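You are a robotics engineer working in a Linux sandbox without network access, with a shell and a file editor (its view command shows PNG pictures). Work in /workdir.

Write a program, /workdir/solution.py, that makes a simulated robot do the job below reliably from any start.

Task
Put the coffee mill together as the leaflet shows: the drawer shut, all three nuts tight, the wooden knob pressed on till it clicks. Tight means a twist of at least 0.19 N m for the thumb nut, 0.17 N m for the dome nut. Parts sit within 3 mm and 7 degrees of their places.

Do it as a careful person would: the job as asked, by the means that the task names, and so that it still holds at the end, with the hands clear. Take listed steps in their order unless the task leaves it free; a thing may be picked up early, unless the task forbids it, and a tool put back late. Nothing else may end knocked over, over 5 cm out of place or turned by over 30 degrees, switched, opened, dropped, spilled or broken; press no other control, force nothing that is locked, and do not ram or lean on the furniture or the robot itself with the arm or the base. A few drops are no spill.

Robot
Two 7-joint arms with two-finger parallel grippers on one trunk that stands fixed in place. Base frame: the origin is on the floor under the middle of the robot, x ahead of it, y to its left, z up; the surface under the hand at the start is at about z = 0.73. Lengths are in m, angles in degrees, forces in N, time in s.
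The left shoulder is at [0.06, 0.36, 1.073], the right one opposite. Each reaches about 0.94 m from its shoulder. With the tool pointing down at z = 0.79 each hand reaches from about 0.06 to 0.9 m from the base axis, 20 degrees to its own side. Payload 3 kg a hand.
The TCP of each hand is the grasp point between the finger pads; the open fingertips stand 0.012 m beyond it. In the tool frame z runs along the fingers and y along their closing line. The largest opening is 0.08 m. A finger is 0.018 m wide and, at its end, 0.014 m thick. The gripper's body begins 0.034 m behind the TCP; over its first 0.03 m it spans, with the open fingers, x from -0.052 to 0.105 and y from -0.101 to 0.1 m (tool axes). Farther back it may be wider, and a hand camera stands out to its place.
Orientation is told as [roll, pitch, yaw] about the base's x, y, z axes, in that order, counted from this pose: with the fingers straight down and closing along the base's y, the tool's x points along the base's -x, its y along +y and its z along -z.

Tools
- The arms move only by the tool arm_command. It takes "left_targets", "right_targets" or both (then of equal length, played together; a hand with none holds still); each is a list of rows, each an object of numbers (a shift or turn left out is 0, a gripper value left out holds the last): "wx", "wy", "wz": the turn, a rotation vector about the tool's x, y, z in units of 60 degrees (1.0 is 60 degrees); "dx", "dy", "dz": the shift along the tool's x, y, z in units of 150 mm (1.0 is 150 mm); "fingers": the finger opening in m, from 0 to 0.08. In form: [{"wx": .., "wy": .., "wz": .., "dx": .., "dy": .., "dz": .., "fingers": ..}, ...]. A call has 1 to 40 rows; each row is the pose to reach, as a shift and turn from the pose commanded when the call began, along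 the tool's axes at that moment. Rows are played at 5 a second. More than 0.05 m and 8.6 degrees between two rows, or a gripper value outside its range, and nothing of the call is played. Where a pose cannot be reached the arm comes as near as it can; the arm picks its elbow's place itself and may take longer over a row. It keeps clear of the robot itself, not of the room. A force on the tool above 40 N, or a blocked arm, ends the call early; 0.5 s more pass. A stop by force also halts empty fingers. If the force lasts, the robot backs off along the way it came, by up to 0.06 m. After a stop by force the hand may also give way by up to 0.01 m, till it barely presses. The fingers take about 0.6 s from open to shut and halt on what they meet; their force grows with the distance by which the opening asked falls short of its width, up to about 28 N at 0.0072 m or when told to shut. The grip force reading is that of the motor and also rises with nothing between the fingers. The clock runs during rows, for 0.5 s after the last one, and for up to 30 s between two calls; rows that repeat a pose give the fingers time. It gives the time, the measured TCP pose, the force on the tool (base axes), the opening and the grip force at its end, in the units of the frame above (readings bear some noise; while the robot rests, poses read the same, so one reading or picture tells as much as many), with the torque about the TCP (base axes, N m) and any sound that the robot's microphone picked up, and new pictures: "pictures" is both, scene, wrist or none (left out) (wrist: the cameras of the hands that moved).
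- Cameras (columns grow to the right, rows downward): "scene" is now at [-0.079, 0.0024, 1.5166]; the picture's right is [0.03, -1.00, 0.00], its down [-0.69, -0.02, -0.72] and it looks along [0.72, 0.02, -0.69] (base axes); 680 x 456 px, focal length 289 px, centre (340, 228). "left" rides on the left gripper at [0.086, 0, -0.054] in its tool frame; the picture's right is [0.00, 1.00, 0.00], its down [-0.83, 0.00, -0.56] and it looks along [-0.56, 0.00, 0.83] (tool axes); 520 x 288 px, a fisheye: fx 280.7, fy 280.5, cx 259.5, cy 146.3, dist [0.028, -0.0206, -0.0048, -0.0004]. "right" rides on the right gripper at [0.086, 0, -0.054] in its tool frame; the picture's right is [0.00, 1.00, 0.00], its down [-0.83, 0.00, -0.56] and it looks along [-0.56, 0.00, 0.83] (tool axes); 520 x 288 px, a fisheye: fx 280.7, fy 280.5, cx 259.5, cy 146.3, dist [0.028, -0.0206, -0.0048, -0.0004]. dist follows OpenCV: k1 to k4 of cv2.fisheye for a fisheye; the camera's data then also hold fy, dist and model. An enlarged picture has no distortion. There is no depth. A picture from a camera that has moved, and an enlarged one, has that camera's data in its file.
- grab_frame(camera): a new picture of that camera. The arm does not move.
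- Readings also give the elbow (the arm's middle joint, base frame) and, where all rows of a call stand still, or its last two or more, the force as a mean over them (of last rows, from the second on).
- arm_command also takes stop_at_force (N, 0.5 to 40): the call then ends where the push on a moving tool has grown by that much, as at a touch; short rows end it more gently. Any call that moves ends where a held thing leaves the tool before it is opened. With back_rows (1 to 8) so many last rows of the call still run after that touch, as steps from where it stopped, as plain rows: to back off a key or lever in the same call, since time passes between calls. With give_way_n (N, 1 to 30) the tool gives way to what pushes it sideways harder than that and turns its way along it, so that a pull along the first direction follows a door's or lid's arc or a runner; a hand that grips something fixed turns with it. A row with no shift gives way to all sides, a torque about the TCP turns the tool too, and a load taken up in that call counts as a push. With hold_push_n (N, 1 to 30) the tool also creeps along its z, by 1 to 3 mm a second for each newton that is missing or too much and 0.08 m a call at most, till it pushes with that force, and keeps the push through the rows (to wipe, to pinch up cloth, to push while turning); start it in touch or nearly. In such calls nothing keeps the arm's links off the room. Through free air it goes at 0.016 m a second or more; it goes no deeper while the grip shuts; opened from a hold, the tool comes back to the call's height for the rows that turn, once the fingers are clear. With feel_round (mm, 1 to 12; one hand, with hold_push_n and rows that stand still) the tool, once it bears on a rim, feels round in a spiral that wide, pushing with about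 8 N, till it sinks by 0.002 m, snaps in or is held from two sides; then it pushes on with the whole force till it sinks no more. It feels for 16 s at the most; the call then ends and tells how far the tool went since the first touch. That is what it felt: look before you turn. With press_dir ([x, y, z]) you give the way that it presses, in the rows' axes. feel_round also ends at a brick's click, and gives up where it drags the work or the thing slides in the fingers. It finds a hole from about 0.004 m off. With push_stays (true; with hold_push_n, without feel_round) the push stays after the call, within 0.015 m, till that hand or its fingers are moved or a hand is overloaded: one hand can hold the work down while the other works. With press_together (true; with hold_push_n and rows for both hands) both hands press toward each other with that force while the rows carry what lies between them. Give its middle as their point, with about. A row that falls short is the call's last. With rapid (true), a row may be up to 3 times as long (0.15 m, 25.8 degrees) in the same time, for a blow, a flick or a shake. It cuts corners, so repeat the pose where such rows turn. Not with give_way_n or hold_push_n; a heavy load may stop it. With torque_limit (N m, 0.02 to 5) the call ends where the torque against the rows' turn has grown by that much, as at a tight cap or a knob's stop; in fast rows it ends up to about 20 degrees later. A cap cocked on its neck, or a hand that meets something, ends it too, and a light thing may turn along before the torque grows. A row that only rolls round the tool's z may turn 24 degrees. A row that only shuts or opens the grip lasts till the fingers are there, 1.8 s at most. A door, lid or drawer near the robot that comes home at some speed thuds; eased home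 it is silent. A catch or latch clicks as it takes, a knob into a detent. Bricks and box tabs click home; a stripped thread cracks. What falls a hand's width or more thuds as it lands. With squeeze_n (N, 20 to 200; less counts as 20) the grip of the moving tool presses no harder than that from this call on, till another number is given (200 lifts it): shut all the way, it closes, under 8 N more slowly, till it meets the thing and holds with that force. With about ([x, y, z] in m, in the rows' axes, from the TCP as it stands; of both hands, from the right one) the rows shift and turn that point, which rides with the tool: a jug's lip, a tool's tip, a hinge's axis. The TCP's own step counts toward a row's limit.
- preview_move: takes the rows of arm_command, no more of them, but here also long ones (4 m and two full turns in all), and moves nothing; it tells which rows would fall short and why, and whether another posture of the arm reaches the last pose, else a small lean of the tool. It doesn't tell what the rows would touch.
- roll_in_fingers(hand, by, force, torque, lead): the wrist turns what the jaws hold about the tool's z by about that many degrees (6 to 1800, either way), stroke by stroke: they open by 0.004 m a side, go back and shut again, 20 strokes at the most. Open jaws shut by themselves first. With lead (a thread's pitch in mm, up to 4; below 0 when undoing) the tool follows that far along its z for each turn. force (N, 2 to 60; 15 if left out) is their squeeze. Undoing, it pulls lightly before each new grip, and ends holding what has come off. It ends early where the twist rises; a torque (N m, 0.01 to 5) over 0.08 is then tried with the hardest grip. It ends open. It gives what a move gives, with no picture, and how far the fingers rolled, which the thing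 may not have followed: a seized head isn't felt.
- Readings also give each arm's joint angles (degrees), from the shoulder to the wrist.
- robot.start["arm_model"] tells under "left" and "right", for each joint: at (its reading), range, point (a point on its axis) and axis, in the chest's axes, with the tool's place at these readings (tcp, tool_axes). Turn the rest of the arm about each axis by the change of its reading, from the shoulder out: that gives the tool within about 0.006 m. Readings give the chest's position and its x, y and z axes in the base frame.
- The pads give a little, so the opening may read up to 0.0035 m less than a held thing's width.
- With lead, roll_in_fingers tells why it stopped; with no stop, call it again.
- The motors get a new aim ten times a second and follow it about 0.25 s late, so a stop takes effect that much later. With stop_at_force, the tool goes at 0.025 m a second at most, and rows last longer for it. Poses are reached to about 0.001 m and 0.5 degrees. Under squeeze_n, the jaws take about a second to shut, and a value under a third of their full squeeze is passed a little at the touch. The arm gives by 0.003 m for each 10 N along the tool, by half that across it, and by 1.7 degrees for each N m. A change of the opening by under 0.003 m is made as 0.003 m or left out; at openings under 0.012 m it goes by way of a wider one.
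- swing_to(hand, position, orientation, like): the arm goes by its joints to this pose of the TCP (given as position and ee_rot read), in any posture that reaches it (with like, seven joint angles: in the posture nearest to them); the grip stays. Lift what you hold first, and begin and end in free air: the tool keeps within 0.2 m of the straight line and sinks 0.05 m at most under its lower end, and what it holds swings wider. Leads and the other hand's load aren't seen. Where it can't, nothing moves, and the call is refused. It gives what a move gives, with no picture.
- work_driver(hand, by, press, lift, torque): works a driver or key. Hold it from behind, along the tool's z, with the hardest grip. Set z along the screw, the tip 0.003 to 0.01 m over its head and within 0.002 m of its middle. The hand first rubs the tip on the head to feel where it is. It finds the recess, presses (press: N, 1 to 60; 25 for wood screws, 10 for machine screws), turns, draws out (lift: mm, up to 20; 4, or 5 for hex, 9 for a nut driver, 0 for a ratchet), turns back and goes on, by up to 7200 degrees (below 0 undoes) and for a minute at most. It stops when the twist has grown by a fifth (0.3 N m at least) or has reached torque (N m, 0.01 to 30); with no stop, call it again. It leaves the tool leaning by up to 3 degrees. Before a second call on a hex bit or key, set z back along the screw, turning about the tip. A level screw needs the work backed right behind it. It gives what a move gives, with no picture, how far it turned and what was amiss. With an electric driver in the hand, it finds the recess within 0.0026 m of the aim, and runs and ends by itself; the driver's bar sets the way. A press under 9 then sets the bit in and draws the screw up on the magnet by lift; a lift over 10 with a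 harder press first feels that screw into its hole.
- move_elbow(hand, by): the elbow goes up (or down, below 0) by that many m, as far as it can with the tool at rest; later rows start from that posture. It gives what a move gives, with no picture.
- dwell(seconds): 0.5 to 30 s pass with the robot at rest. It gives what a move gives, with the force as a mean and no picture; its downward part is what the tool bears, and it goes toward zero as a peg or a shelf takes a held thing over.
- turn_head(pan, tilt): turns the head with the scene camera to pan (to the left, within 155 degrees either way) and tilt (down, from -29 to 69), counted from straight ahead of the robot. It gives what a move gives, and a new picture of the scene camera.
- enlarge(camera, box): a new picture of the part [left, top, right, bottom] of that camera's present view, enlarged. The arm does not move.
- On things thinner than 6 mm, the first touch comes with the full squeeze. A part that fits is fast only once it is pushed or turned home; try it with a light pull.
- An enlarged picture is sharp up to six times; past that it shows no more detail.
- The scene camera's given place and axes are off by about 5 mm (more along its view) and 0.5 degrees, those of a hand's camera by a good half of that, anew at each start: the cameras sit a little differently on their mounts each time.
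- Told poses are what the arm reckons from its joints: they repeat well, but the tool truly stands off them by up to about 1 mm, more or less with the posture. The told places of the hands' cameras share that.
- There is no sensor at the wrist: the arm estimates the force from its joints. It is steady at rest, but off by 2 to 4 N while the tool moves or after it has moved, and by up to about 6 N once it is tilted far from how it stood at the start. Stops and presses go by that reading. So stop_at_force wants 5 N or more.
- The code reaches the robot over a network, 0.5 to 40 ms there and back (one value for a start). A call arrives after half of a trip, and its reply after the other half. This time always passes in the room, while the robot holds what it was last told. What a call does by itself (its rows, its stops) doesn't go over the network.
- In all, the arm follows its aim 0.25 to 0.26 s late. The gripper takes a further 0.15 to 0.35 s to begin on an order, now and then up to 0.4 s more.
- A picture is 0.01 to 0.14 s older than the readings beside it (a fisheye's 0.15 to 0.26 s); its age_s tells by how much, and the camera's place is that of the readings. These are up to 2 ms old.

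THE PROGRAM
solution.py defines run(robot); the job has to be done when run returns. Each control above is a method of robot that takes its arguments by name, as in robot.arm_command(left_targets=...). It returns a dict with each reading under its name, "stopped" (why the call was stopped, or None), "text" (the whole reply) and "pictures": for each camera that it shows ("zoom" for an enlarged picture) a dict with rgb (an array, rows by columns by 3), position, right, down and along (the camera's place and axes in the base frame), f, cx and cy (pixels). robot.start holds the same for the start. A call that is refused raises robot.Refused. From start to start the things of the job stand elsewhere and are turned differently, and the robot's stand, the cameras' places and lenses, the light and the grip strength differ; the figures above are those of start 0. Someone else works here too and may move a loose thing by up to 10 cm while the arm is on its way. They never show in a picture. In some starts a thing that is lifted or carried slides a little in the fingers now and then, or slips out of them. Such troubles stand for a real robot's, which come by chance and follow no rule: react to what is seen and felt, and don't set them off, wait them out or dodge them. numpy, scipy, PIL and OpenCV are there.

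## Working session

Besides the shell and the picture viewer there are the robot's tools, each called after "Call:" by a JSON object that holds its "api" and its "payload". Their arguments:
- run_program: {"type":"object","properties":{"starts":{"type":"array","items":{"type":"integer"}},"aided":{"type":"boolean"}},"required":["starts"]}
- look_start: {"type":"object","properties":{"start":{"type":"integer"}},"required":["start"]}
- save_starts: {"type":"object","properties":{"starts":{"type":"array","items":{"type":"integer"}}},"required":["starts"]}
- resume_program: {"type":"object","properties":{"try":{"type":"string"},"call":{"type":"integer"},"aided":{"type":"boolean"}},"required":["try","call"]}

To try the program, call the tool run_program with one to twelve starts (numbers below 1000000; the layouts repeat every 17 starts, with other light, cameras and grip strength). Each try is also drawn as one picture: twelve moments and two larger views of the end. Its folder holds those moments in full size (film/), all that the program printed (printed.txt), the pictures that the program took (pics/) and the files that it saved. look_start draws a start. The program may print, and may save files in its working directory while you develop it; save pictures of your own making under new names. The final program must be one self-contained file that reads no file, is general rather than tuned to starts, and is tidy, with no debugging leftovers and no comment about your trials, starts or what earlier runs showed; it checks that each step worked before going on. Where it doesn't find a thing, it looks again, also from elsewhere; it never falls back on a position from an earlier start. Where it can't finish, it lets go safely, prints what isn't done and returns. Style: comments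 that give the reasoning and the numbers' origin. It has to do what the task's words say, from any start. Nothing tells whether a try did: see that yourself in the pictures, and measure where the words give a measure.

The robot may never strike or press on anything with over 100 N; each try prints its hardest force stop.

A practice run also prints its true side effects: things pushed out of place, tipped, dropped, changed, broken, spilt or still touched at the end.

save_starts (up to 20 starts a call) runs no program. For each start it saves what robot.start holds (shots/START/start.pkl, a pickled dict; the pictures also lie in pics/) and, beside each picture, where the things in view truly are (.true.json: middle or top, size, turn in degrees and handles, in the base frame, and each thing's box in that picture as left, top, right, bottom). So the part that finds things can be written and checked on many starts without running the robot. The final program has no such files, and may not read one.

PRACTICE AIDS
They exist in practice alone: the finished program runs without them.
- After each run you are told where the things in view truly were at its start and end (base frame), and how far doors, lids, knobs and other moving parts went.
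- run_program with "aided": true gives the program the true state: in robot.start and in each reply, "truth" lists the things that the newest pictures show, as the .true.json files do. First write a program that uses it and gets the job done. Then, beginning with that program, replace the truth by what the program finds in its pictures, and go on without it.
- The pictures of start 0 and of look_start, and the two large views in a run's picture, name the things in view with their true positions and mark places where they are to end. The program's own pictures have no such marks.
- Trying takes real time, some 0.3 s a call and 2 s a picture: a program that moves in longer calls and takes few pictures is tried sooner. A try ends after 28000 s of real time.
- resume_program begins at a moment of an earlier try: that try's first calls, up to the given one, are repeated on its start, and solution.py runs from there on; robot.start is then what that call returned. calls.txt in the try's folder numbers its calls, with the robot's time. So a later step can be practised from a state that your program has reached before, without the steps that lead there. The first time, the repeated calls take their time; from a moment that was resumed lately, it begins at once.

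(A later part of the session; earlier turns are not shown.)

```bash
cd /workdir; cat src/85_steps.py src/90_run.py
```

```text
# --------------------------------------------------------- the leaflet's steps

ARM_TOP, PIN_TOP = 8.3, 26.3  # mm over the crank's underside


class Job(Fitter):
    def get_ready(self):
        """Finds the parts, and how the two cameras sit on the hands."""
        bench = self.bench
        plans = self.survey()
        for hand, part in (self.left, bench.drawer), (self.right, bench.ring_burr):
            if part.lost:
                raise Astray(part)
            if hand.eye is hand.told_eye:
                self.use(hand)
                mount = self.calibrate(hand, part)
                for plan in plans[hand]:
                    plan.remount(mount)
        bench.confirm(sum(plans.values(), []), 6)
        if any(part.lost for part in bench.parts):
            self.survey()

    def place_case(self):
        bench, case, drawer = self.bench, self.bench.case, self.bench.drawer
        if not drawer.held:
            for part in case, drawer:
                if part.lost:
                    raise Astray(part)
            bench.site = bench.site or bench.choose_site(self.hands)
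            for part in bench.standing(case, drawer):
                if bench.in_the_way(part, bench.site, self.hands):
                    self.relay(part, self.hands)
            # There is seldom room to put the drawer aside, so the left hand keeps it meanwhile.
            self.take(drawer, self.grip_for(drawer, self.left))
        self.carry_case()

    def carry_case(self):
        bench, case = self.bench, self.bench.case
        if case.lost:
            raise Astray(case)
        if flat(case.pose.p - bench.site.p) > 12 * MM or abs(case.pose.yaw) > 5:
            grips = find_grips(self.right, case, case.pose, bench.things(case), fitting=False)
            if not grips:
                raise Trouble("the case is out of reach")
            self.take(case, grips[0])
            self.set_down(self.right, bench.site)

    def insert_drawer(self):
        """The drawer has 0.6 mm of play a side, so it goes in with its left corner first."""
        case, drawer, hand = self.bench.case, self.bench.drawer, self.left

        def corner(x, y, yaw=0, z=12.5):  # the hand's pose that puts that corner here, 2.5 mm off the floor
            return hand.bearing(self.seat(x, y, z, yaw) @ Pose([-114.1 * MM, -54.35 * MM, 0]))

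        if not drawer.held:
            self.take(drawer, self.grip_for(drawer, hand))
        drawer.goal = Pose(np.array(DRAWER_SEAT) * MM)
        self.carry_case()  # it may have been moved since
        self.use(hand)
        self.measure(hand, case, [corner(54, 54, z=142), corner(4, 54, z=122)])
        self.bench.travel(hand, corner(-90, 52, -4), rest=LOOK_REST)
        self.check_load(hand)
        hand.go(corner(-69, 52, -4), stride=8 * MM, rest=1)
        for way in (-60.8, 52, -4), (-60.3, 56.2, -4), (-58, 56, -0.5), (-40, 54.35):
            hand.go(corner(*way), stride=3 * MM, stop_at_force=8)
        # The case slides at 3 N, less than the arm can feel, so the camera tells whether the drawer caught.
        hand.go(rest=LOOK_REST)
        view, spread = hand.look(self.seat(-65, 0, 50).p, 0.09), (2, 2, 0.5, 0, 0, 2)
        stayed = fit_shape([view], CASE, case.pose, spread, 3)
        pushed = best_fit([view], CASE, [self.seat(0, 0, 0, yaw) for yaw in range(-10, 11, 2)],
                          grid(np.arange(13, 28), np.arange(-4, 5), [0]) * MM @ case.pose.R.T, spread)
        if pushed.support[0] > stayed.support[0] + 0.2 and flat(pushed.pose.p - case.pose.p) > 10 * MM:
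            hand.go(corner(-90, 54.35), stride=8 * MM)
            raise Astray(case)
        hand.go(corner(4, 54.35), stride=5 * MM, stop_at_force=8)
        hand.go(corner(4, 54.35, z=10))
        drawer.rest_on(case, hand.unload().pose)
        hand.set_fingers(hand.grip.hold.opening, 4)
        hand.go(hand.aim @ Pose(40 * MM * UP))

    def shut_drawer(self):
        """Pushes the drawer home by its knob, which stands 24.5 mm before its origin."""
        case, drawer, hand = self.bench.case, self.bench.drawer, self.left
        if not drawer.base:
            self.insert_drawer()
        self.use(hand)
        for _ in range(3):
            pose = self.find_in_mill(hand, drawer, 60)
            if not pose:
                raise Astray(drawer)
            drawer.pose = pose
            x = drawer.place.p[0] / MM
            if x > DRAWER_SEAT[0] - 1.5:
                return
            self.bench.travel(hand, self.before_drawer(x - 50, 78), fingers=0.0)
            hand.go(self.before_drawer(x - 50, 38), rest=2)
            hand.go(self.before_drawer(-102, 38), stride=5 * MM, stop_at_force=8)
            hand.go(self.before_drawer(-130, 38), self.before_drawer(-130, 130), fingers=WIDE)
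            drawer.place = drawer.goal
        raise Trouble("the drawer does not shut")

    def sharpen_eyes(self):
        """The case is larger and plainer than the parts that the cameras were first set by."""
        for hand in self.hands:
            self.use(hand)
            self.calibrate(hand, self.bench.case)

    def fit_burr(self, part, *heights):
        hand = self.right
        self.install(hand, part, self.find_case, lambda: self.facing(hand, 30, *(self.seat(0, 0, z).p for z in heights)))
        self.inspect(hand, part)

    def fit_hopper(self):
        hand, hopper = self.left, self.bench.hopper

        def locate(hand):
            over = self.seat(0, 0, HOPPER_SEAT + 160, 45) @ stance([0, 0, 0], 0, hopper.leans[0])
            self.measure(hand, self.bench.case, self.abreast(hand, over, 70 * MM))

        def way():  # the ears fit either way round
            yaw = min((45, 225), key=lambda yaw: abs(wrap(hand.bearing(self.seat(0, 0, 0, yaw)).yaw)))
            # It ends at the left of its play on the studs, as the crank's weight will tip the spindle to the right.
            return [self.seat(0, y, z, yaw) for y, z in ((0, SPINDLE_TIP), (0, STUD_TIP), (0.6, HOPPER_SEAT))]

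        self.install(hand, hopper, locate, way)
        hand.go(hand.aim.raised(30 * MM), rest=LOOK_REST)
        self.inspect(hand, hopper)

    def fit_thumb_nut(self, nut, stud, turner):
        """The nuts stand on the left, so the left hand sets both on; only the right one can turn the far one."""
        case = self.bench.case
        # The strokes swing the hand 45 degrees either way from facing the spindle, clear of the hopper.
        yaw = case.pose.yaw + heading(-np.array(stud)) + 45

        def locate(hand):
            tip = self.seat(*stud, STUD_TIP).p
            self.measure(hand, case, self.both_sides(hand, tip, TABLE + 0.15, yaw), reach=3, focus=(tip, 0.04))

        def way():  # it drops 5 mm over the stud, and the thread takes it the last 6
            return self.facing(self.left, yaw, *(self.seat(*stud, z).p for z in (STUD_TIP, NUT_SEAT + 6)))

        def gauge():  # at 0.35 N m the whole mill follows the nut; the camera tells its turn to 0.5 degrees
            guesses = [case.pose.swung(-angle * UP, self.seat(*stud, 0).p) for angle in range(0, 81, 2)]
            fit = best_fit([self.sight(turner, case)], CASE, guesses, np.zeros((1, 3)), (1, 1, 0, 0, 0, 2))
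            if not fit.sure:
                return np.nan
            case.pose = fit.pose
            return -case.pose.yaw / 1.5

        if not nut.base:
            self.install(self.left, nut, locate, way)
        self.use(turner)
        locate(turner)
        self.screw_down(turner, nut, self.seat(*stud, NUT_SEAT).p, yaw, gauge)
        self.inspect(turner, nut)

    def fit_on_spindle(self, part, z):
        hand, hopper = self.right, self.bench.hopper

        def way():
            points = [self.on_spindle(height) for height in (SPINDLE_TIP, SHOULDER, z)]
            if z < BRIDGE_TOP:  # the bush draws the spindle along into the hopper's bore
                points[2:] = [hopper.pose.at(UP * (height - HOPPER_SEAT) * MM) for height in (BRIDGE_TOP, z)]
            return self.facing(hand, 30, *points)

        self.install(hand, part, self.find_spindle, way)
        self.inspect(hand, part)

    def on_pin(self, z):
        """A point of the crank's pin, z mm over the crank's underside."""
        return self.bench.crank.pose.at(np.array([0, -CRANK_THROW, z]) * MM)

    def find_crank(self, hand):
        """Measures the crank, and its pin from close by."""
        crank, pin = self.bench.crank, self.on_pin(ARM_TOP)
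        level = self.hover(hand, pin, self.seat(0, 0, CRANK_SEAT + PIN_TOP + 30).p[2])
        stations = [stance([*pin[:2], level], crank.pose.yaw + yaw) for yaw in (150, 30)]
        wide, close = self.sights_in_mill(hand, crank, stations, (pin, 28 * MM))
        fit = best_fit(wide, CRANK, hanging(self.seat(0, 0, CRANK_SEAT)), grid([-2, 0, 2], [-2, 0, 2], [0]) * MM, (2,) * 6)
        fit = fit_shape(wide + close, CRANK, fit.pose, (2,) * 6, 2)
        if not fit.sure or np.linalg.norm(fit.pose.p - self.seat(0, 0, CRANK_SEAT + 1).p) > 4 * MM:
            raise Astray(crank)
        crank.pose = fit.pose

    def fit_crank(self):
        """The crank goes on whichever way the spindle's square happens to face, and is then turned to the right."""
        case, cone, crank, hand = self.bench.case, self.bench.cone_burr, self.bench.crank, self.right

        def locate(hand):
            views, spread = self.find_spindle(hand, case.pose.yaw + 90), (0.3, 0.3, 0.5, 0, 0, 20)
            fits = [fit_shape(views, SQUARE, upright(cone.pose.p, yaw), spread, 0.8) for yaw in range(0, 90, 10)]
            cone.pose = fit_shape(views, SQUARE, max(fits, key=lambda fit: sum(fit.support)).pose, spread, 0.8).pose

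        def way():
            yaw = case.pose.yaw + wrap(cone.pose.yaw - case.pose.yaw, 90)
            return [upright(self.on_spindle(z), yaw) for z in (SPINDLE_TIP, SQUARE_TOP, CRANK_SEAT)]

        if not crank.base:
            self.put(hand, crank, locate, way)
            home = self.seat(0, 0, CRANK_SEAT)
            hand.go(*[hand.aim.swung(UP * angle, home.p) for angle in np.linspace(0, wrap(home.yaw - hand.load.yaw), 16)])
            self.let_go(hand)
            crank.rest_on(case, crank.pose)
        self.use(hand)
        self.find_crank(hand)

    def fit_dome_nut(self):
        """The spindle turns freely, so the right hand stops the crank while the left one turns the nut.

        It does not grip it: held a degree askew, the crank would stall the nut short of its seat.
        """
        bench, nut, crank, left, right = self.bench, self.bench.dome_nut, self.bench.crank, self.left, self.right

        def gauge():  # the twist reaches the resting right hand as a push across the crank
            push = -np.dot(right.read("mean force"), crank.pose.R[:, 0])
            return push * CRANK_THROW * MM / PROOF if left.gap < NUT_OPENING - 3 * MM else 0.0

        def astride(yaw, x):  # leaning far out leaves the left hand room; the pads span the crank's droop
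            return self.seat(0, 0, CRANK_SEAT, yaw) @ stance(np.array([x, 4 - CRANK_THROW, -2]) * MM, 90, 60)

        if not nut.base:  # it drops over the spindle's tip, and the thread takes it the last 5 mm
            self.install(right, nut, self.find_spindle,
                         lambda: self.facing(right, 30, self.on_spindle(SPINDLE_TIP), self.on_spindle(DOME_SEAT + 5)))
        self.use(right)
        self.find_crank(right)
        bench.travel(right, astride(crank.place.yaw, 0) @ Pose(40 * MM * UP), fingers=30 * MM)
        try:
            if not right.go(astride(crank.place.yaw, 0), stride=5 * MM, stop_at_force=10):
                raise Trouble("the right hand did not get astride the crank")
            right.go(*[astride(yaw, 9) for yaw in np.linspace(crank.place.yaw, 0, 10)], rest=2)
            crank.pose = self.seat(0, 0, CRANK_SEAT)
            yaw = crank.pose.yaw - 45
            self.measure(left, nut, [stance(nut.pose.p + 0.05 * UP, yaw - back) for back in (90, 0)], WIDE, reach=3, rise=3)
            self.screw_down(left, nut, np.array([*nut.pose.p[:2], self.seat(0, 0, DOME_SEAT).p[2]]), yaw, gauge)
        finally:
            right.go(right.aim @ Pose([0, 4 * MM, 0]), right.aim @ Pose([0, 4 * MM, 50 * MM]), stride=10 * MM)
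        bench.travel(left, stance(nut.pose.p + [-0.03, 0.2, 0.09], -90))
        self.use(right)
        self.find_crank(right)
        if crank.pose.tilt > 4:
            raise Trouble("the dome nut does not hold the crank level")
        nut.pose = upright(crank.pose.at(ARM_TOP * MM * UP))
        self.inspect(right, nut)

    def fit_knob(self):
        bench, knob, hand = self.bench, self.bench.knob, self.right
        yaw = bench.crank.pose.yaw + 90
        if not knob.base:  # it slides on freely till close over the crank's arm
            self.link.sounds = ""
            self.put(hand, knob, self.find_crank, lambda: self.facing(hand, yaw, self.on_pin(PIN_TOP), self.on_pin(ARM_TOP + 4)))
            knob.rest_on(bench.case, hand.load)
        elif "snap" not in self.link.sounds:
            self.use(hand)
            self.find_crank(hand)
            knob.pose = upright(self.on_pin(ARM_TOP + 1), yaw)
            self.take(knob, Grip(hand, knob.holds[0], Pose(knob.holds[0].point)), lift=0)
        if hand.part:
            self.press_knob()
        self.use(hand)
        self.find_crank(hand)
        knob.pose = upright(self.on_pin(ARM_TOP))
        knob.goal = knob.place
        self.inspect(hand, knob)

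    def press_knob(self):
        left, right = self.left, self.right
        # The pin stands 19 mm out over the case's foot, so the left hand keeps the mill from tipping.
        rest = self.seat(0, 58, CASE_TOP + 15) @ stance([0, 0, 0], -90, 35)
        start = right.aim
        try:
            self.bench.travel(left, rest.raised(15 * MM), fingers=0.0)
            left.go(rest.raised(-2 * MM), stride=3 * MM, stop_at_force=8)
            for force in range(6, 31, 4):  # a push fit takes 5 to 25 N
                if "snap" not in self.link.sounds:
                    right.go(rest=8, hold_push_n=force)
            right.go(start.raised(right.aim.p[2] - start.p[2]), stride=2 * MM, rest=1)  # the crank turns under the push
        finally:
            if right.part:
                self.let_go(right)
            left.go(left.aim.raised(45 * MM), stride=10 * MM)
        self.bench.knob.pose = upright(self.on_pin(ARM_TOP))
        if "snap" not in self.link.sounds:
            raise Trouble("the knob did not click")

    def steps(self):
        """(what it does, the part that it finishes, how, with what)"""
        bench, (near, far) = self.bench, self.bench.thumb_nuts
        return [("finding the parts", None, self.get_ready),
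                ("setting up the case", bench.case, self.place_case),
                ("shutting the drawer in the case", bench.drawer, self.shut_drawer),
                ("checking the cameras", None, self.sharpen_eyes),
                ("fitting the ring burr", bench.ring_burr, self.fit_burr, bench.ring_burr, CASE_TOP + 1, RING_SEAT),
                ("fitting the cone burr", bench.cone_burr, self.fit_burr, bench.cone_burr, RING_TOP + 1, RING_SEAT + 2, CONE_SEAT),
                ("fitting the hopper", bench.hopper, self.fit_hopper),
                ("tightening the near thumb nut", near, self.fit_thumb_nut, near, STUDS["near"], self.left),
                ("tightening the far thumb nut", far, self.fit_thumb_nut, far, STUDS["far"], self.right),
                ("fitting the brass bush", bench.bush, self.fit_on_spindle, bench.bush, BUSH_SEAT),
                ("fitting the setting ring", bench.setting_ring, self.fit_on_spindle, bench.setting_ring, SETTING_SEAT),
                ("fitting the steel collar", bench.collar, self.fit_on_spindle, bench.collar, COLLAR_SEAT),
                ("fitting the crank", bench.crank, self.fit_crank),
                ("tightening the dome nut", bench.dome_nut, self.fit_dome_nut),
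                ("pressing the knob on", bench.knob, self.fit_knob),
                ("checking that the drawer is still shut", None, self.shut_drawer)]

    def lift_hands(self):
        for hand in self.hands:
            if not hand.part:
                hand.set_fingers(max(hand.gap, NUT_OPENING), 3)
            hand.go(hand.aim.raised(30 * MM), stride=10 * MM)
            if not hand.reaches(hand.pose, FULL_STRETCH):  # a straight arm follows no rows but those that bend it
                hand.go(hand.pose.shifted(40 * MM * unit(hand.shoulder - hand.wrist(hand.pose))))

    def recover(self, trouble):
        """Sets down what the hands hold, except the drawer, and looks for a part that has gone astray."""
        self.lift_hands()
        for hand in self.hands:
            if hand.part not in (None, self.bench.drawer):
                self.put_back(hand)
        if isinstance(trouble, Astray):
            self.search(trouble.part)

    def attempt(self, step, *arguments):
        """Does a step, up to eight times over."""
        trouble = None
        for _ in range(8):
            try:
                if trouble:
                    print(f"Trying again: {trouble}.")
                    self.recover(trouble)
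                return step(*arguments)
            except Trouble as error:
                trouble = error
        raise trouble

    def withdraw(self):
        """Sets down what the hands still hold, and takes them clear of the work."""
        for hand in self.hands:
            if hand.part:
                self.put_back(hand)
        for hand in self.hands:
            self.bench.park(hand)


def run(robot):
    job = Job(robot)
    steps = job.steps()
    try:
        while steps:
            _, part, *step = steps[0]
            job.attempt(*step)
            steps.pop(0)
            if part:
                part.done = True
        print("The coffee mill is put together.")
    except Trouble as trouble:
        print(f"Giving up: {trouble}. Not done: {'; '.join(step[0] for step in steps)}.")
    try:
        job.attempt(job.withdraw)
    except Trouble as trouble:
        print(f"The hands are not clear: {trouble}.")
```

```bash
cd /workdir; cat dev/dbg.py dev/x15.py dev/x21.py dev/f1.py dev/p1.py
```

```text
# ---- development helpers (not part of the final program)
import pickle, os, time
SHAPES={'mill case':CASE,'mill drawer':DRAWER,'ring burr':RING_BURR,'cone burr':CONE_BURR,'copper hopper':HOPPER,'brass bush':BUSH,'setting ring':SETTING_RING,'steel collar':COLLAR,'crank':CRANK,'thumb nut':THUMB_NUT,'dome nut':DOME_NUT,'wooden knob':KNOB}
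def true_pose(t):
    sh=SHAPES[t['name']]; P=upright([0,0,0],t['yaw']+90); m=P.at(sh.middle)
    return upright([t['centre'][0]-m[0],t['centre'][1]-m[1],t['foot_top_z'][0]],t['yaw']+90)
def truth(link,name,k=0):
    L=[t for t in link.readings.get('truth',[]) if t['name']==name]
    return L[k] if len(L)>k else None
def tsay(link,*names):
    for t in link.readings.get('truth',[]):
        if t['name'] in names: print('   T',t['name'],t['centre'],'yaw',t['yaw']+90,'tilt',t['tilt'],t['foot_top_z'])
def ps(p): return f"({p.p[0]*1000:.2f},{p.p[1]*1000:.2f},{p.p[2]*1000:.2f} r{np.round(Rotation.from_matrix(p.R).as_euler('xyz',degrees=True),2).tolist()})"
def say(h,tag='',goal=None):
    r=h.link.readings
    e='' if goal is None else f" err {np.round((h.pose.p-goal.p)*1000,2).tolist()} {np.round(turn_vector(h.pose.R@goal.R.T),2).tolist()}"
    print(f"{tag} {h.side[0]} t{r['clock']:.0f} {ps(h.pose)}{e} F{h.read('contact_force')} T{h.read('ft_torque')} gap {h.gap} {h.read('grasp_force')}", (r['stopped'] or '')[:130])
def extra(h):
    t=h.link.readings['text'].split('\n')
    print('   |',' | '.join(x for x in t if not x.startswith(('left','right','chest','head','clock','truth')))[:600])
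_n=[0]
def draw(v,items,tag=''):
    im=(255*(v.rgb/255.)**0.7).astype(np.uint8).copy()
    for sh,po in items:
        _,px,n=v.outline(sh,po)
        for p in px: cv2.circle(im,tuple(np.round(p*16).astype(int)),14,(0,255,255),-1,cv2.LINE_AA,4)
    _n[0]+=1
    cv2.imwrite(f'v{_n[0]:03d}_{tag}.jpg',im[::-1,::-1,::-1])
def shot(link,cam,box=None,tag=''):
    r=link.call('enlarge',camera=cam,box=box)['pictures']['zoom'] if box else link.robot.grab_frame(camera=cam)['pictures'][cam]
    _n[0]+=1; im=(255*(r['rgb']/255.)**0.7).astype(np.uint8)
    cv2.imwrite(f'v{_n[0]:03d}_{tag}.jpg',im[:,:,::-1] if cam=='scene' else im[::-1,::-1,::-1])
NAMES={id(v):k.split()[-1] if k.split()[-1] not in('burr','nut','ring') else k.split()[0] for k,v in SHAPES.items()}
TRUE={'case':'mill case','drawer':'mill drawer','hopper':'copper hopper'}
_fit=fit_shape; VERB=[1]; KEEP=[1]; LAST=[]
def fit_shape(views,shape,pose,spread,reach,mount_spread=(0,)*6):
    f=_fit(views,shape,pose,spread,reach,mount_spread); LAST.append((f,views[-1],shape)); del LAST[:-5]
    if VERB[0] and not isinstance(views[0],Plan) and not (shape is SQUARE and abs(wrap(pose.yaw,10))<1e-6):
        nm=NAMES.get(id(shape),'?')
        d=(f.pose.p-pose.p)*1000
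        print(f"  fit[{_n[0]+1}] {nm} {ps(f.pose)} d{np.round(d,2).tolist()} sup{np.round(f.support,2).tolist()}"+(f" mount {ps(f.mount)}" if any(mount_spread) else ''))
        if KEEP[0]: pickle.dump((nm,pk(f.pose),pk(f.mount),[(v.rgb,pk(v.camera),v.f,v.centre,[(NAMES.get(id(a)),pk(b)) for a,b in v.screens]) for v in views]),open(f'f{_n[0]+1:03d}_{nm}.pkl','wb'))
        v=views[-1]; c=v.camera; v.camera=c@f.mount; draw(v,[(shape,f.pose)],nm); v.camera=c
    return f
_go=Hand.go
def go(self,*a,**k):
    r=_go(self,*a,**k)
    if not r or 'hold_push_n' in k: say(self,'  STOP')
    return r
Hand.go=go
def from_truth(job):
    seen={}
    for p in job.bench.parts:
        nm=TRUE.get(p.name,p.name); k=seen.get(nm,0); seen[nm]=k+1
        t=truth(job.link,nm,k)
        if t: p.pose=true_pose(t); p.lost=False
def pk(p): return None if p is None else (p.p,p.R)
def upk(t): return None if t is None else Pose(*t)
def save_state(job,tag):
    P=job.bench.parts
    st=dict(parts=[(pk(p.place),p.held,p.base is not None,p.done) for p in P],more=[(p.lost,pk(p.goal)) for p in P],hands=[(pk(h.eye),pk(h.aim),P.index(h.part) if h.part else None,pk(h.held),h.lens,pk(h.told_eye),h.grip and (P.index(h.part) if h.part else None,pk(h.grip.pose))) for h in job.hands],calls=CALLS[0],site=pk(job.bench.site))
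    pickle.dump(st,open(f'state_{tag}.pkl','wb')); print('== state',tag,'call',CALLS[0],'t',job.link.readings['clock'],f'cpu {time.process_time():.0f}')
CALLS=[0]; _call=Link.call
def call(self,name,**k):
    CALLS[0]+=1; return _call(self,name,**k)
Link.call=call
def load_state(robot,cls,path):
    st=pickle.load(open(path,'rb')); CALLS[0]=st['calls']
    robot.start=dict(robot.start); pics={}
    for s,h in zip(('left','right'),st['hands']): pics[s]=h[4]
    robot.start['pictures']=pics
    job=cls(robot)
    for p,(a,b,c,d) in zip(job.bench.parts,st['parts']): p.place,p.held,p.base,p.done=upk(a),b,job.bench.case if c else None,d
    job.bench.site=upk(st['site'])
    for k,p in enumerate(job.bench.parts):
        p.lost,p.goal=(st['more'][k][0],upk(st['more'][k][1])) if 'more' in st else (p.place is None,p.place if p.base else None)
    for h,(e,a,l,s,_,te,g) in zip(job.hands,st['hands']):
        h.told_eye,h.eye,h.aim,h.held=upk(te),upk(e),upk(a),upk(s); h.part=None if l is None else job.bench.parts[l]
        if h.part: h.grip=Grip(h,h.part.holds[0],upk(g[1]) if isinstance(g,tuple) else h.held.inverse())
    return job

_inh=Handler.check_load
def check_load(self,h):
    was=h.held; v0=VERB[0]; VERB[0]=0; LAST.clear(); r=None
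    try:
        r=_inh(self,h); return r
    finally:
        VERB[0]=v0; f,v,sh=max(LAST,key=lambda r:r[0].support[0]+0.05*(r is LAST[0]))
        print(f'  load[{_n[0]+1}]',h.part.name,'seen d',np.round((f.pose.p-was.p)*1000,2).tolist(),np.round(turn_vector(f.pose.R@was.R.T),2).tolist(),np.round([r[0].support[0] for r in LAST],2).tolist(),f'across {v.across(sh,f.pose,was)*1000:.2f}','SLID' if h.held is not was else '','' if r else 'UNSURE','gap',h.gap)
        if h.held is not was: SUM.append(f'<slid {h.part.name}>')
        draw(v,[(sh,f.pose)],'held')
Handler.check_load=check_load
def attempt(f):
    import traceback
    try: f()
    except Exception: print(traceback.format_exc()[-700:])
_re=Hand.raise_elbow
def raise_elbow(self):
    e=self.read('elbow'); t=self.link.readings['clock']; _re(self)
    if self.link.readings['clock']!=t: print('  elbow',self.side,np.round(e,2).tolist(),'->',np.round(self.read('elbow'),2).tolist(),f"{self.link.readings['clock']-t:.1f}s")
Hand.raise_elbow=raise_elbow

TRUTH={}
def call(self,name,**k):
    CALLS[0]+=1; r=_call(self,name,**k)
    if name=='roll_in_fingers': print('  roll',r.get('fingers rolled'),r['stopped'])
    for nm in {t['name'] for t in r.get('truth',[])}: TRUTH[nm]=[t for t in r['truth'] if t['name']==nm]
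    for key in r:
        if not key.startswith(('left','right','chest','head','clock','truth','text','pictures','stopped','fingers rolled','strokes','arm_model','stops so far')) and r[key]: print(f"  KEY t{r.get('clock')} call {CALLS[0]}",key,str(r[key])[:200])
    return r
Link.call=call
def tshort(*names):
    for n in names or TRUTH:
        for t in TRUTH.get(n,[]):
            if n in SHAPES: print('   T',n,t['centre'],'yaw',t['yaw']+90,'tilt',t['tilt'],t['foot_top_z'])
_lower=Handler.lower
def lower(self,hand,*way):
    r=_lower(self,hand,*way); print(f'  lowered {hand.part.name}: {(hand.load.p[2]-way[-1].p[2])*1000:.2f} above, F',hand.read('contact_force'))
    if not r: SUM.append(f'<caught {hand.part.name}>')
    return r
Handler.lower=lower
_take=Handler.take
def take(self,part,grip,**k):
    print(f"  take {part.name} {grip.hand.side} t{self.link.readings['clock']:.0f}",ps(part.pose@grip.pose)); _take(self,part,grip,**k); print('  taken gap',grip.hand.gap,grip.hand.read('grasp_force'))
Handler.take=take
_survey=Handler.survey
def survey(self,near=None):
    r=_survey(self,near); row=[]
    for p in self.bench.parts:
        T=TRUTH.get(TRUE.get(p.name,p.name))
        if p.lost: row.append(p.name+' MISSING')
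        elif T and not p.base and not p.held:
            e=min(flat(true_pose(t).p-p.pose.p) for t in T)*1000
            if e>4 or p.pose.tilt>5: row.append(f'{p.name} {e:.0f} tilt {p.pose.tilt:.0f}')
    print(f"  survey t{self.link.readings['clock']:.0f}",row)
    for h in r:
        for pl in r[h]: _n[0]+=1; cv2.imwrite(f'v{_n[0]:03d}_plan.jpg',pl.rgb[...,::-1])
    return r
Handler.survey=survey
_travel=Bench.travel
def travel(self,hand,goal,*a,**k):
    try: _travel(self,hand,goal,*a,**k)
    except Astray: say(hand,'  LOST'); raise
    except Trouble: say(hand,'  MISS',goal); print('   joints',hand.read('joint angles'),hand.link.readings['text'][:200].replace('\n',' ')); raise
Bench.travel=travel
_recover=Job.recover
def recover(self,trouble):
    print(f"  RECOVER t{self.link.readings['clock']:.0f} call {CALLS[0]}"); shot(self.link,'scene',[200,130,500,330],'recover')
    SUM.append(f'[{trouble}]')
    if isinstance(trouble,Astray): tshort(TRUE.get(trouble.part.name,trouble.part.name))
    _recover(self,trouble)
Job.recover=recover
SUM=[]
def play(J,first=0,last=99):
    r=_play(J,first,last)
    if r and last>15: J.withdraw()
    shot(J.link,'scene',[250,150,430,300],'end'); tshort()
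    print(' '*3000); print('SUMMARY',r,' '.join(SUM))
def _play(J,first=0,last=99):
    import traceback
    for k,(name,part,*step) in enumerate(J.steps()):
        if first<=k<=last:
            print(f'#{k} {name}'); SUM.append(f"#{k}:{J.link.readings['clock']:.0f}")
            try: J.attempt(*step)
            except Exception as e: print(traceback.format_exc()[-900:]); SUM.append(repr(e)); shot(J.link,'scene',[200,130,500,330],'fail'); return False
            if part: part.done=True; tshort(TRUE.get(part.name,part.name),*(['mill case'] if part.base else []))
            save_state(J,str(k))
    return True
_sd=Fitter.screw_down
def screw_down(self,hand,nut,foot,yaw,gauge):
    def g():
        v0=VERB[0]; VERB[0]=0
        try: r=gauge()
        finally: VERB[0]=v0
        T=min(TRUTH.get(nut.name,[]),key=lambda t:flat(np.array(t['centre'])-foot),default=None); C=TRUTH.get('mill case')
        print(f"  gauge {r:.2f} yaw {hand.pose.yaw:.0f} gap {hand.gap*1000:.1f} Tz {hand.read('ft_torque')[2]}",*([f"nut {T['yaw']:.0f} z {T['foot_top_z'][0]} case {C[0]['yaw']+90:.1f}"] if T and C else []),f"sup {LAST[-1][0].support[0]:.2f}" if nut is not self.bench.dome_nut else f"{self.right.read('mean force')}"+(f" crank {TRUTH['crank'][0]['yaw']+90} tilt {TRUTH['crank'][0]['tilt']} {TRUTH['cone burr'][0]['tilt']}" if TRUTH else ''))
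        return r
    return _sd(self,hand,nut,foot,yaw,g)
Fitter.screw_down=screw_down
REC=[0]; _look=Hand.look
def look(self,*a,**k):
    v=_look(self,*a,**k)
    if REC[0]: pickle.dump((cv2.imencode('.png',v.rgb)[1],pk(v.camera),v.f,v.centre,[(NAMES.get(id(a)),pk(b)) for a,b in v.screens],self.gap,pk(self.pose)),open(f'r{CALLS[0]:04d}.pkl','wb'))
    return v
Hand.look=look
def run(robot):
    KEEP[0]=0; play(Job(robot))
def topple(J,part,hand):
    J.take(part,J.grip_for(part,hand))
    up=hand.aim.raised(0.012 if part is not J.bench.cone_burr else 0.0)
    for lean in (-45,45,-35,35):
        t=up@stance([0,0,0],0,lean)
        if hand.reaches(t) and J.bench.free_round(hand,[t],WIDE)>0.003: break
    else: t=up
    hand.go(t,rest=2); hand.unload(); hand.set_fingers(min(WIDE,hand.gap+0.04),6); hand.go(hand.aim.raised(0.06),rest=4)
    shot(J.link,'scene',[200,130,500,330],'toppled'); hand.look(part.pose.p,0.1); print('TOPPLED',part.name,'lean',lean); tshort(part.name)
def regain(J,part,hand):
    first=[1]
    def step():
        if first: first.pop(); raise Astray(part)
        J.take(part,J.grip_for(part,hand)); J.put_back(hand)
    try: J.attempt(step); SUM.append('OK '+part.name)
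    except Exception as e:
        import traceback; print(traceback.format_exc()[-600:]); SUM.append('FAILED '+part.name+repr(e)); attempt(J.withdraw)
    tshort(part.name)
def run(robot):
    KEEP[0]=0; J=Job(robot); B=J.bench
    if not _play(J,0,2): return
    REC[0]=1
    L=[(B.cone_burr,J.right),(B.thumb_nuts[0],J.left),(B.knob,J.right),(B.dome_nut,J.right),(B.bush,J.right),(B.collar,J.right),(B.thumb_nuts[1],J.left)]
    k=int(abs(robot.start['left_position'][0])*1e4)%7
    for i in range(3):
        part,hand=L[(k+2*i)%7]
        print(f'#{20+i} topple',part.name)
        try: J.attempt(lambda:topple(J,part,hand))
        except Trouble as e: print('no topple',e); continue
        save_state(J,f't{i}')
        regain(J,part,hand)
    print(' '*3000); print('SUMMARY',' '.join(SUM))
exec(open('/workdir/dev/off.py').read())
import re,os
VERB[0]=0; KEEP[0]=0; fit_shape=_fit
def cases(run):
    txt=open(f'/workdir/runs/{run}/printed.txt').read()
    for m in re.finditer(r'TOPPLED ([a-z ]+) lean[^\n]*\n((?:   T .*\n)+)== state (t\d)',txt):
        T=[(np.array(eval(re.search(r'\[.*?\]',l).group())),int(re.search(r'tilt (\d+)',l).group(1))) for l in m.group(2).strip().split('\n')]
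        yield m.group(1),T,m.group(3)
def plans_for(run,st,part):
    N=[n for n in recs(run) if n>st['calls']]; out=[]; i=0
    while i+3<len(N) and N[i+3]-N[i]==3:
        tiles=[rec(run,n) for n in N[i:i+4]]; i+=4
        side=1 if tiles[0].hand.p[1]*np.sign(part.place.p[1])>-0.1 and part.place.p[1]>0 else -1
        band=np.clip(part.place.p[1]*side,0,.32); middle,half=np.array([.75,band*side]),np.array([.22,.23])
        out.append(Plan(tiles,middle-half,middle+half))
    return out
if __name__=='__main__':
  for run in sys.argv[1:]:
    for name,T,tag in cases(run):
        if os.environ.get('ONLY','') not in name: continue
        st,B=state(run,tag); part=min((p for p in B.parts if p.name==name),key=lambda p:-p.place.p[2])
        plans=plans_for(run,st,part); part.lost=True; part.place=upright([*part.place.p[:2],TABLE]); t=time.process_time()
        if not plans: continue
        B.confirm(plans[:2],3); lost=[p.name for p in B.parts if p.lost]; B.identify(plans[:2],True)
        res=[f"{p.name} {np.round(p.middle[:2],3).tolist()} tilt {p.pose.tilt:.0f}" if not p.lost else 'LOST' for p in B.parts if p.name==name]
        print(run,tag,len(plans),'truth',[(c[:2].tolist(),t_) for c,t_ in T],'| got',res,lost if len(lost)>1 else '',f'{time.process_time()-t:.0f}s',flush=True)
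        if os.environ.get('V'):
            part.lost=True
            for k,pl in enumerate(plans[:2]):
                pl.screen(B.things())
                for rest in part.rests: print('    ',k,round(rest.tilt),[(round(m,2),np.round(po.at(part.shape.middle)[:2],3).tolist(),round(po.tilt)) for m,po in pl.seek(part,rest)][:3])
exec(open('/workdir/dev/off.py').read())
import collections
def layout(s):
    out,T=pickle.load(open(glob.glob(f'/workdir/runs/02[56]_start{s}/survey.pkl')[0],'rb')); return T
class Sim(Job):
    log=[]
    def take(self,part,grip):
        h=grip.hand; part.held=True; h.part,h.grip,h.held=part,grip,grip.pose.inverse(); g=part.pose@grip.pose
        self.log.append((part.name,h.side[0],round(h.split(g)[0]),round(g.tilt)))
    def fetch(self,part,hands): self.take(part,self.grip_for(part,hands[0]))
    def use(self,hand): pass
    def set_down(self,hand,pose):
        hand.part.pose=pose; hand.part.held=False; hand.part=None; self.log.append(('->',np.round(pose.p[:2],2).tolist(),round(pose.yaw)))
def setup(s):
    r=fake(0); r.start['truth']=layout(s); J=Sim(r); from_truth(J); B=J.bench
    a,b=B.thumb_nuts
    if a.place.p[1]<b.place.p[1]: a.place,b.place=b.place,a.place
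    return J
def order(J):
    B=J.bench; L,R=J.left,J.right
    return [(B.ring_burr,R,(0,0,69,0)),(B.cone_burr,R,(0,0,63,0)),(B.hopper,L,(0,0,85,45)),(B.thumb_nuts[0],L,(-50,50,90,0)),(B.thumb_nuts[1],L,(50,-50,90,0)),
      (B.bush,R,(0,0,127,0)),(B.setting_ring,R,(0,0,140,0)),(B.collar,R,(0,0,148,0)),(B.crank,R,(0,0,159,0)),(B.dome_nut,R,(0,0,167,0)),(B.knob,R,(0,-92,168,0))]
def snapshot(J): return [(p.base,p.place,p.held) for p in J.bench.parts]
def restore(J,S):
    for p,(a,b,c) in zip(J.bench.parts,S): p.base,p.place,p.held=a,b,c
    for h in J.hands: h.part=None
def shifted(J,part,rng):
    while True:
        a,r=rng.uniform(0,6.283),rng.uniform(.05,.1); P=part.pose.shifted([r*np.cos(a),r*np.sin(a),0]); H=P.at(part.shape.hull)
        if H[:,0].min()>.55 and H[:,0].max()<.94 and P.p[1]>-.42 and apart(part.shape,P,J.bench.things(part))>.015: return P
if __name__=='__main__':
  N=int(sys.argv[1]); rng=np.random.default_rng(1); bad=collections.Counter(); tot=collections.Counter()
  for s in map(int,sys.argv[2:]):
    J=setup(s); B=J.bench; t0=time.process_time(); J.log.clear()
    J.place_case(); B.case.done=True; J.left.part=None; B.drawer.held=False; B.drawer.rest_on(B.case,J.seat(*DRAWER_SEAT))
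    base=[x for x in J.log if x[0] not in('drawer',)]; fails=[]; t1=time.process_time()-t0
    for part,hand,seat in order(J):
        S=snapshot(J)
        for k in range(N):
            part.pose=P=shifted(J,part,rng); tot[part.name]+=1
            try: J.fetch(part,[hand])
            except Trouble as e:
                bad[part.name]+=1; th=B.things(part)
                why='reach' if not any(find_grips(h,part,P,[],False) for h in J.hands) else 'mill' if not any(find_grips(h,part,P,[(q.shape,q.pose) for q in B.standing(part) if q.base or q is B.case],False) for h in J.hands) else 'parts' if not any(find_grips(h,part,P,th,False) for h in J.hands) else 'spot'
                fails.append(f"{part.name.split()[-2:][0]}({P.p[0]:.2f},{P.p[1]:.2f}){why}")
            restore(J,S)
        J.log.clear()
        try: J.fetch(part,[hand])
        except Trouble as e: print('!!',e)
        if len(J.log)>1: base+=J.log[:-1]
        hand.part=None; part.held=False; part.rest_on(B.case,J.seat(*seat))
    print(s,f'{t1:.0f}s {time.process_time()-t0:.0f}s',' '.join(str(x[0])+str(x[1:]).replace(' ','').replace("'",'') for x in base),'\n   F',' '.join(fails),flush=True)
  print({k:f'{bad[k]}/{tot[k]}' for k in tot})
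```

```bash
cd /workdir; cat dev/off.py; export OMP_NUM_THREADS=1; (timeout 560 python3 dev/p1.py 2 0 1 2 3 4 5 6 7 8 > /tmp/p1a.txt 2>&1 &) ; timeout 560 python3 dev/p1.py 2 9 10 11 12 13 14 15 16 > /tmp/p1b.txt 2>&1; sleep 10; cat /tmp/p1a.txt /tmp/p1b.txt
```

```text
# offline: the modules and helpers with a fake robot
import sys,glob,pickle,types
exec(''.join(open(f).read() for f in sorted(glob.glob('/workdir/src/[0-9]*.py')))+open('/workdir/dev/dbg.py').read())
import json
def fake(start):
    r=types.SimpleNamespace(); r.start=pickle.load(open(f'/workdir/shots/{start}/start.pkl','rb'))
    T={}
    for f in glob.glob(f'/workdir/shots/{start}/pics/*.true.json')+glob.glob(f'/workdir/shots/{start}/*.true.json'):
        d=json.load(open(f)); d=d if isinstance(d,list) else d.get('things',d)
        for t in d: T[(t['name'],tuple(t['centre']))]=t
    r.start['truth']=list(T.values()); return r
def state(run,k):
    st=pickle.load(open(f'/workdir/runs/{run}/state_{k}.pkl','rb')); B=Bench()
    for i,(p,(a,b,c,d)) in enumerate(zip(B.parts,st['parts'])):
        p.place,p.held,p.base,p.done=upk(a),b,B.case if c else None,d; p.lost=a is None
        if 'more' in st: p.lost,p.goal=st['more'][i][0],upk(st['more'][i][1])
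    return st,B
def pic(run,n,st,side=1,screens=()):
    f=f'/workdir/runs/{run}/pics/{n:03d}_zoom.json'; j=json.load(open(f)); j['rgb']=cv2.imread(f[:-4]+'png')[...,::-1].copy()
    return View(j,told_camera(j)@upk(st['hands'][side][5]).inverse()@upk(st['hands'][side][0]),screens)
def show(rows,name='sheet',cols=4,size=400):
    ims=[]
    for v,items,tag in rows:
        im=(255*(v.rgb/255.)**0.7).astype(np.uint8).copy()
        for sh,po in items:
            _,px,n=v.outline(sh,po)
            for p in px: cv2.circle(im,tuple(np.round(p*16).astype(int)),12,(0,255,255),-1,cv2.LINE_AA,4)
        im=cv2.resize(im[::-1,::-1,::-1].copy(),(size,size),interpolation=cv2.INTER_AREA); cv2.putText(im,tag,(4,14),0,0.45,(0,255,255),1); ims.append(im)
    while len(ims)%cols: ims.append(0*ims[0])
    cv2.imwrite(f'/workdir/pics/{name}.png',np.vstack([np.hstack(ims[i:i+cols]) for i in range(0,len(ims),cols)]))
BYNAME={v:[sh for sh in SHAPES.values() if NAMES[id(sh)]==v][0] for v in set(NAMES.values())}
def rec(run,n):
    png,cam,f,c,scr,gap,hp=pickle.load(open(f'/workdir/runs/{run}/r{n:04d}.pkl','rb'))
    v=View({'rgb':cv2.imdecode(png,1),'f':f,'cx':c[0],'cy':c[1]},upk(cam),[(BYNAME[a],upk(b)) for a,b in scr if a]+[(gripper_shape(gap),upk(hp))]); v.hand=upk(hp); v.n=n
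    return v
def recs(run): return sorted(int(os.path.basename(f)[1:5]) for f in glob.glob(f'/workdir/runs/{run}/r[0-9]*.pkl'))
0 7s 8s case(r,-27,0) ->([0.65,0.09],0) wooden knob(r,177,46) ->([0.77,-0.18],-35) 
   F 
1 6s 7s case(r,-22,0) ->([0.65,0.08],0) dome nut(r,151,35) ->([0.77,-0.36],-36) wooden knob(r,6,15) ->([0.77,-0.28],-39) 
   F 
2 6s 7s case(r,4,15) ->([0.65,0.1],0) 
   F 
3 6s 7s case(r,-17,0) ->([0.65,0.03],0) wooden knob(r,163,35) ->([0.77,-0.18],4) 
   F 
4 7s 9s case(r,-1,0) ->([0.65,0.03],0) 
   F 
5 7s 8s case(r,-30,0) ->([0.65,0.04],0) wooden knob(r,157,35) ->([0.77,-0.26],22) 
   F 
6 6s 8s case(r,-19,0) ->([0.63,0.09],0) crank(r,104,0) ->([0.77,-0.07],0) 
   F 
7 6s 8s case(r,-4,0) ->([0.65,0.03],0) brass bush(r,13,15) ->([0.77,-0.16],14) dome nut(r,32,15) ->([0.77,-0.32],35) wooden knob(r,156,20) ->([0.77,-0.28],-9) 
   F 
8 4s 5s case(r,-29,0) ->([0.65,0.07],0) dome nut(r,31,15) ->([0.77,-0.34],21) wooden knob(r,176,35) ->([0.77,-0.2],-26) 
   F 
{'ring burr': '0/18', 'cone burr': '0/18', 'hopper': '0/18', 'thumb nut': '0/36', 'brass bush': '0/18', 'setting ring': '0/18', 'steel collar': '0/18', 'crank': '0/18', 'dome nut': '0/18', 'wooden knob': '0/18'}
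9 6s 9s case(r,15,0) ->([0.65,0.04],0) wooden knob(r,177,20) ->([0.77,-0.18],34) 
   F hopper(0.82,0.11)spot
10 6s 7s case(r,30,15) ->([0.65,0.03],0) 
   F 
11 7s 8s case(r,10,0) ->([0.65,0.03],0) dome nut(r,48,15) ->([0.77,-0.32],27) wooden knob(r,22,15) ->([0.77,-0.26],29) 
   F 
12 6s 8s case(r,3,0) ->([0.65,0.05],0) brass bush(r,32,15) ->([0.77,-0.12],-53) crank(r,169,35) ->([0.73,-0.07],0) 
   F 
13 6s 8s case(r,14,0) ->([0.65,0.03],0) wooden knob(r,182,35) ->([0.77,-0.1],124) 
   F 
14 7s 9s case(r,-1,0) ->([0.65,0.05],0) dome nut(r,31,15) ->([0.77,-0.34],26) wooden knob(r,195,20) ->([0.77,-0.14],16) 
   F wooden(0.91,-0.07)reach wooden(0.92,-0.11)reach
15 6s 7s case(r,1,15) ->([0.65,0.04],0) wooden knob(r,176,35) ->([0.77,-0.2],19) 
   F 
16 7s 8s case(r,0,0) ->([0.65,0.05],0) dome nut(r,18,15) ->([0.77,-0.32],-2) wooden knob(r,23,15) ->([0.77,-0.26],-26) 
   F 
{'ring burr': '0/16', 'cone burr': '0/16', 'hopper': '1/16', 'thumb nut': '0/32', 'brass bush': '0/16', 'setting ring': '0/16', 'steel collar': '0/16', 'crank': '0/16', 'dome nut': '0/16', 'wooden knob': '2/16'}
```

```bash
cd /workdir; for s in 13 5; do echo "=== $s"; awk '/^#20/{f=1} /^#21/{f=0} f' runs/045_start$s/printed.txt | cut -c1-170 | head -40; done; ls runs/045_start13/r*.pkl | head -40 | xargs -n1 basename | tr '\n' ' '
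```

```text
=== 13
#20 topple dome nut
  take dome nut right t226 (691.02,-383.94,745.00 r[0.0, 0.0, -2.17])
  fit[35] dome (691.38,-383.61,730.05 r[0.0, 0.0, 0.0]) d[0.36, -0.67, 0.05] sup[0.86, 0.8]
  fit[36] dome (691.38,-383.62,730.06 r[0.0, 0.0, 0.0]) d[0.36, 0.32, 0.06] sup[0.87, 0.78]
  elbow right [0.31, -0.26, 1.26] -> [0.31, -0.3, 1.28] 1.4s
  fit[37] dome (692.44,-383.59,729.57 r[0.0, 0.0, 0.0]) d[1.06, 0.02, -0.48] sup[0.9]
  taken gap 0.0239 30.0
TOPPLED dome nut lean -35
   T dome nut [0.718, -0.359, 0.741] yaw 125.0 tilt 180 [0.73, 0.753]
== state t0 call 150 t 259.2 cpu 59
Trying again: the dome nut was not where it should be.
  RECOVER t259 call 150
   T dome nut [0.718, -0.359, 0.741] yaw 125.0 tilt 180 [0.73, 0.753]
  survey t274 []
  take dome nut right t274 (717.44,-358.97,745.00 r[0.0, 0.0, 75.09])
  elbow right [0.31, -0.28, 1.26] -> [0.32, -0.3, 1.26] 1.0s
  fit[42] dome (718.52,-359.08,727.83 r[0.0, 0.0, 0.0]) d[1.08, -1.11, -2.17] sup[0.83, 0.77]
  fit[43] dome (718.53,-359.08,727.83 r[0.0, 0.0, 0.0]) d[1.09, -0.11, -2.17] sup[0.83, 0.77]
  fit[44] dome (718.84,-358.23,726.44 r[0.0, 0.0, 0.0]) d[0.32, 0.85, -1.39] sup[0.86]
  taken gap 0.0239 29.8
  load[45] dome nut seen d [0.63, 0.13, -0.7] [0.17, 0.82, -0.01] [0.71, 0.55] across 0.40   gap 0.0239
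  lowered dome nut: 0.00 above, F [1.6, 2.7, 2.3]
   T dome nut [0.718, -0.359, 0.741] yaw 124.0 tilt 180 [0.73, 0.753]
=== 5
#20 topple thumb nut
  take thumb nut left t493 (633.29,282.97,749.00 r[0.0, 0.0, -22.65])
  elbow left [0.31, 0.4, 1.28] -> [0.3, 0.38, 1.29] 1.1s
  fit[76] thumb (632.93,283.75,728.92 r[0.0, 0.0, -0.0]) d[-1.36, -0.22, -1.08] sup[0.91, 0.89]
  fit[77] thumb (632.93,283.75,728.93 r[0.0, 0.0, -0.0]) d[-0.36, 0.78, -1.07] sup[0.93, 0.89]
  fit[78] thumb (632.14,283.91,729.67 r[0.0, 0.0, -0.0]) d[-0.79, 0.15, 0.74] sup[0.97]
  taken gap 0.0237 29.0
TOPPLED thumb nut lean -45
   T thumb nut [0.663, 0.268, 0.741] yaw -35.0 tilt 180 [0.73, 0.752]
   T thumb nut [0.687, 0.282, 0.741] yaw -7.0 tilt 0 [0.73, 0.752]
== state t0 call 307 t 518.9 cpu 140
Trying again: the thumb nut was not where it should be.
  RECOVER t519 call 307
   T thumb nut [0.663, 0.268, 0.741] yaw -35.0 tilt 180 [0.73, 0.752]
   T thumb nut [0.687, 0.282, 0.741] yaw -7.0 tilt 0 [0.73, 0.752]
  survey t533 []
  take thumb nut left t533 (660.93,269.00,749.00 r[0.0, 0.0, 21.39])
  fit[83] thumb (669.17,268.05,730.68 r[0.0, 0.0, -0.0]) d[0.24, -0.96, 0.68] sup[0.06, 0.12]
  fit[84] thumb (662.45,267.49,731.55 r[0.0, 0.0, -0.0]) d[1.52, -1.51, 1.55] sup[0.07, 0.17]
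Trying again: the thumb nut was not where it should be.
  RECOVER t546 call 328
   T thumb nut [0.684, 0.198, 0.741] yaw -34.0 tilt 180 [0.73, 0.752]
   T thumb nut [0.687, 0.282, 0.741] yaw -7.0 tilt 0 [0.73, 0.752]
  elbow left [0.22, 0.28, 1.35] -> [0.22, 0.3, 1.35] 1.8s
  survey t562 ['thumb nut 4 tilt 0']
  take thumb nut left t562 (680.99,200.71,749.00 r[0.0, 0.0, -74.39])
  elbow left [0.29, 0.23, 1.26] -> [0.3, 0.25, 1.27] 1.0s
  fit[88] thumb (680.68,192.49,728.83 r[0.0, 0.0, -0.0]) d[-0.31, -0.22, -1.17] sup[0.52, 0.32]
  fit[89] thumb (682.28,202.38,725.55 r[0.0, 0.0, -0.0]) d[1.29, 1.67, -4.45] sup[0.29, 0.52]
Trying again: the thumb nut was not where it should be.
  RECOVER t579 call 352
   T thumb nut [0.684, 0.198, 0.741] yaw -34.0 tilt 180 [0.73, 0.752]
   T thumb nut [0.687, 0.282, 0.741] yaw -7.0 tilt 0 [0.73, 0.752]
  survey t595 []
  take thumb nut left t595 (680.84,198.06,749.00 r[0.0, 0.0, -74.62])
  fit[93] thumb (680.90,191.11,730.74 r[0.0, 0.0, -0.0]) d[1.06, 1.05, 0.74] sup[0.42, 0.25]
  fit[94] thumb (683.61,198.19,727.19 r[0.0, 0.0, 0.0]) d[2.77, 0.13, -2.81] sup[0.42, 0.43]
Trying again: the thumb nut was not where it should be.
  RECOVER t611 call 374
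   T thumb nut [0.684, 0.198, 0.741] yaw -34.0 tilt 180 [0.73, 0.752]
r0136.pkl r0138.pkl r0141.pkl r0150.pkl r0159.pkl r0160.pkl r0161.pkl r0162.pkl r0164.pkl r0165.pkl r0166.pkl r0167.pkl r0169.pkl r0172.pkl r0174.pkl r0185.pkl r0191.pkl r0194.pkl r0196.pkl r0208.pkl r0217.pkl r0218.pkl r0219.pkl r0220.pkl r0222.pkl r0223.pkl r0224.pkl r0225.pkl r0227.pkl r0229.pkl r0231.pkl r0237.pkl r0243.pkl r0246.pkl r0248.pkl r0261.pkl r0270.pkl r0271.pkl r0272.pkl r0273.pkl 
```

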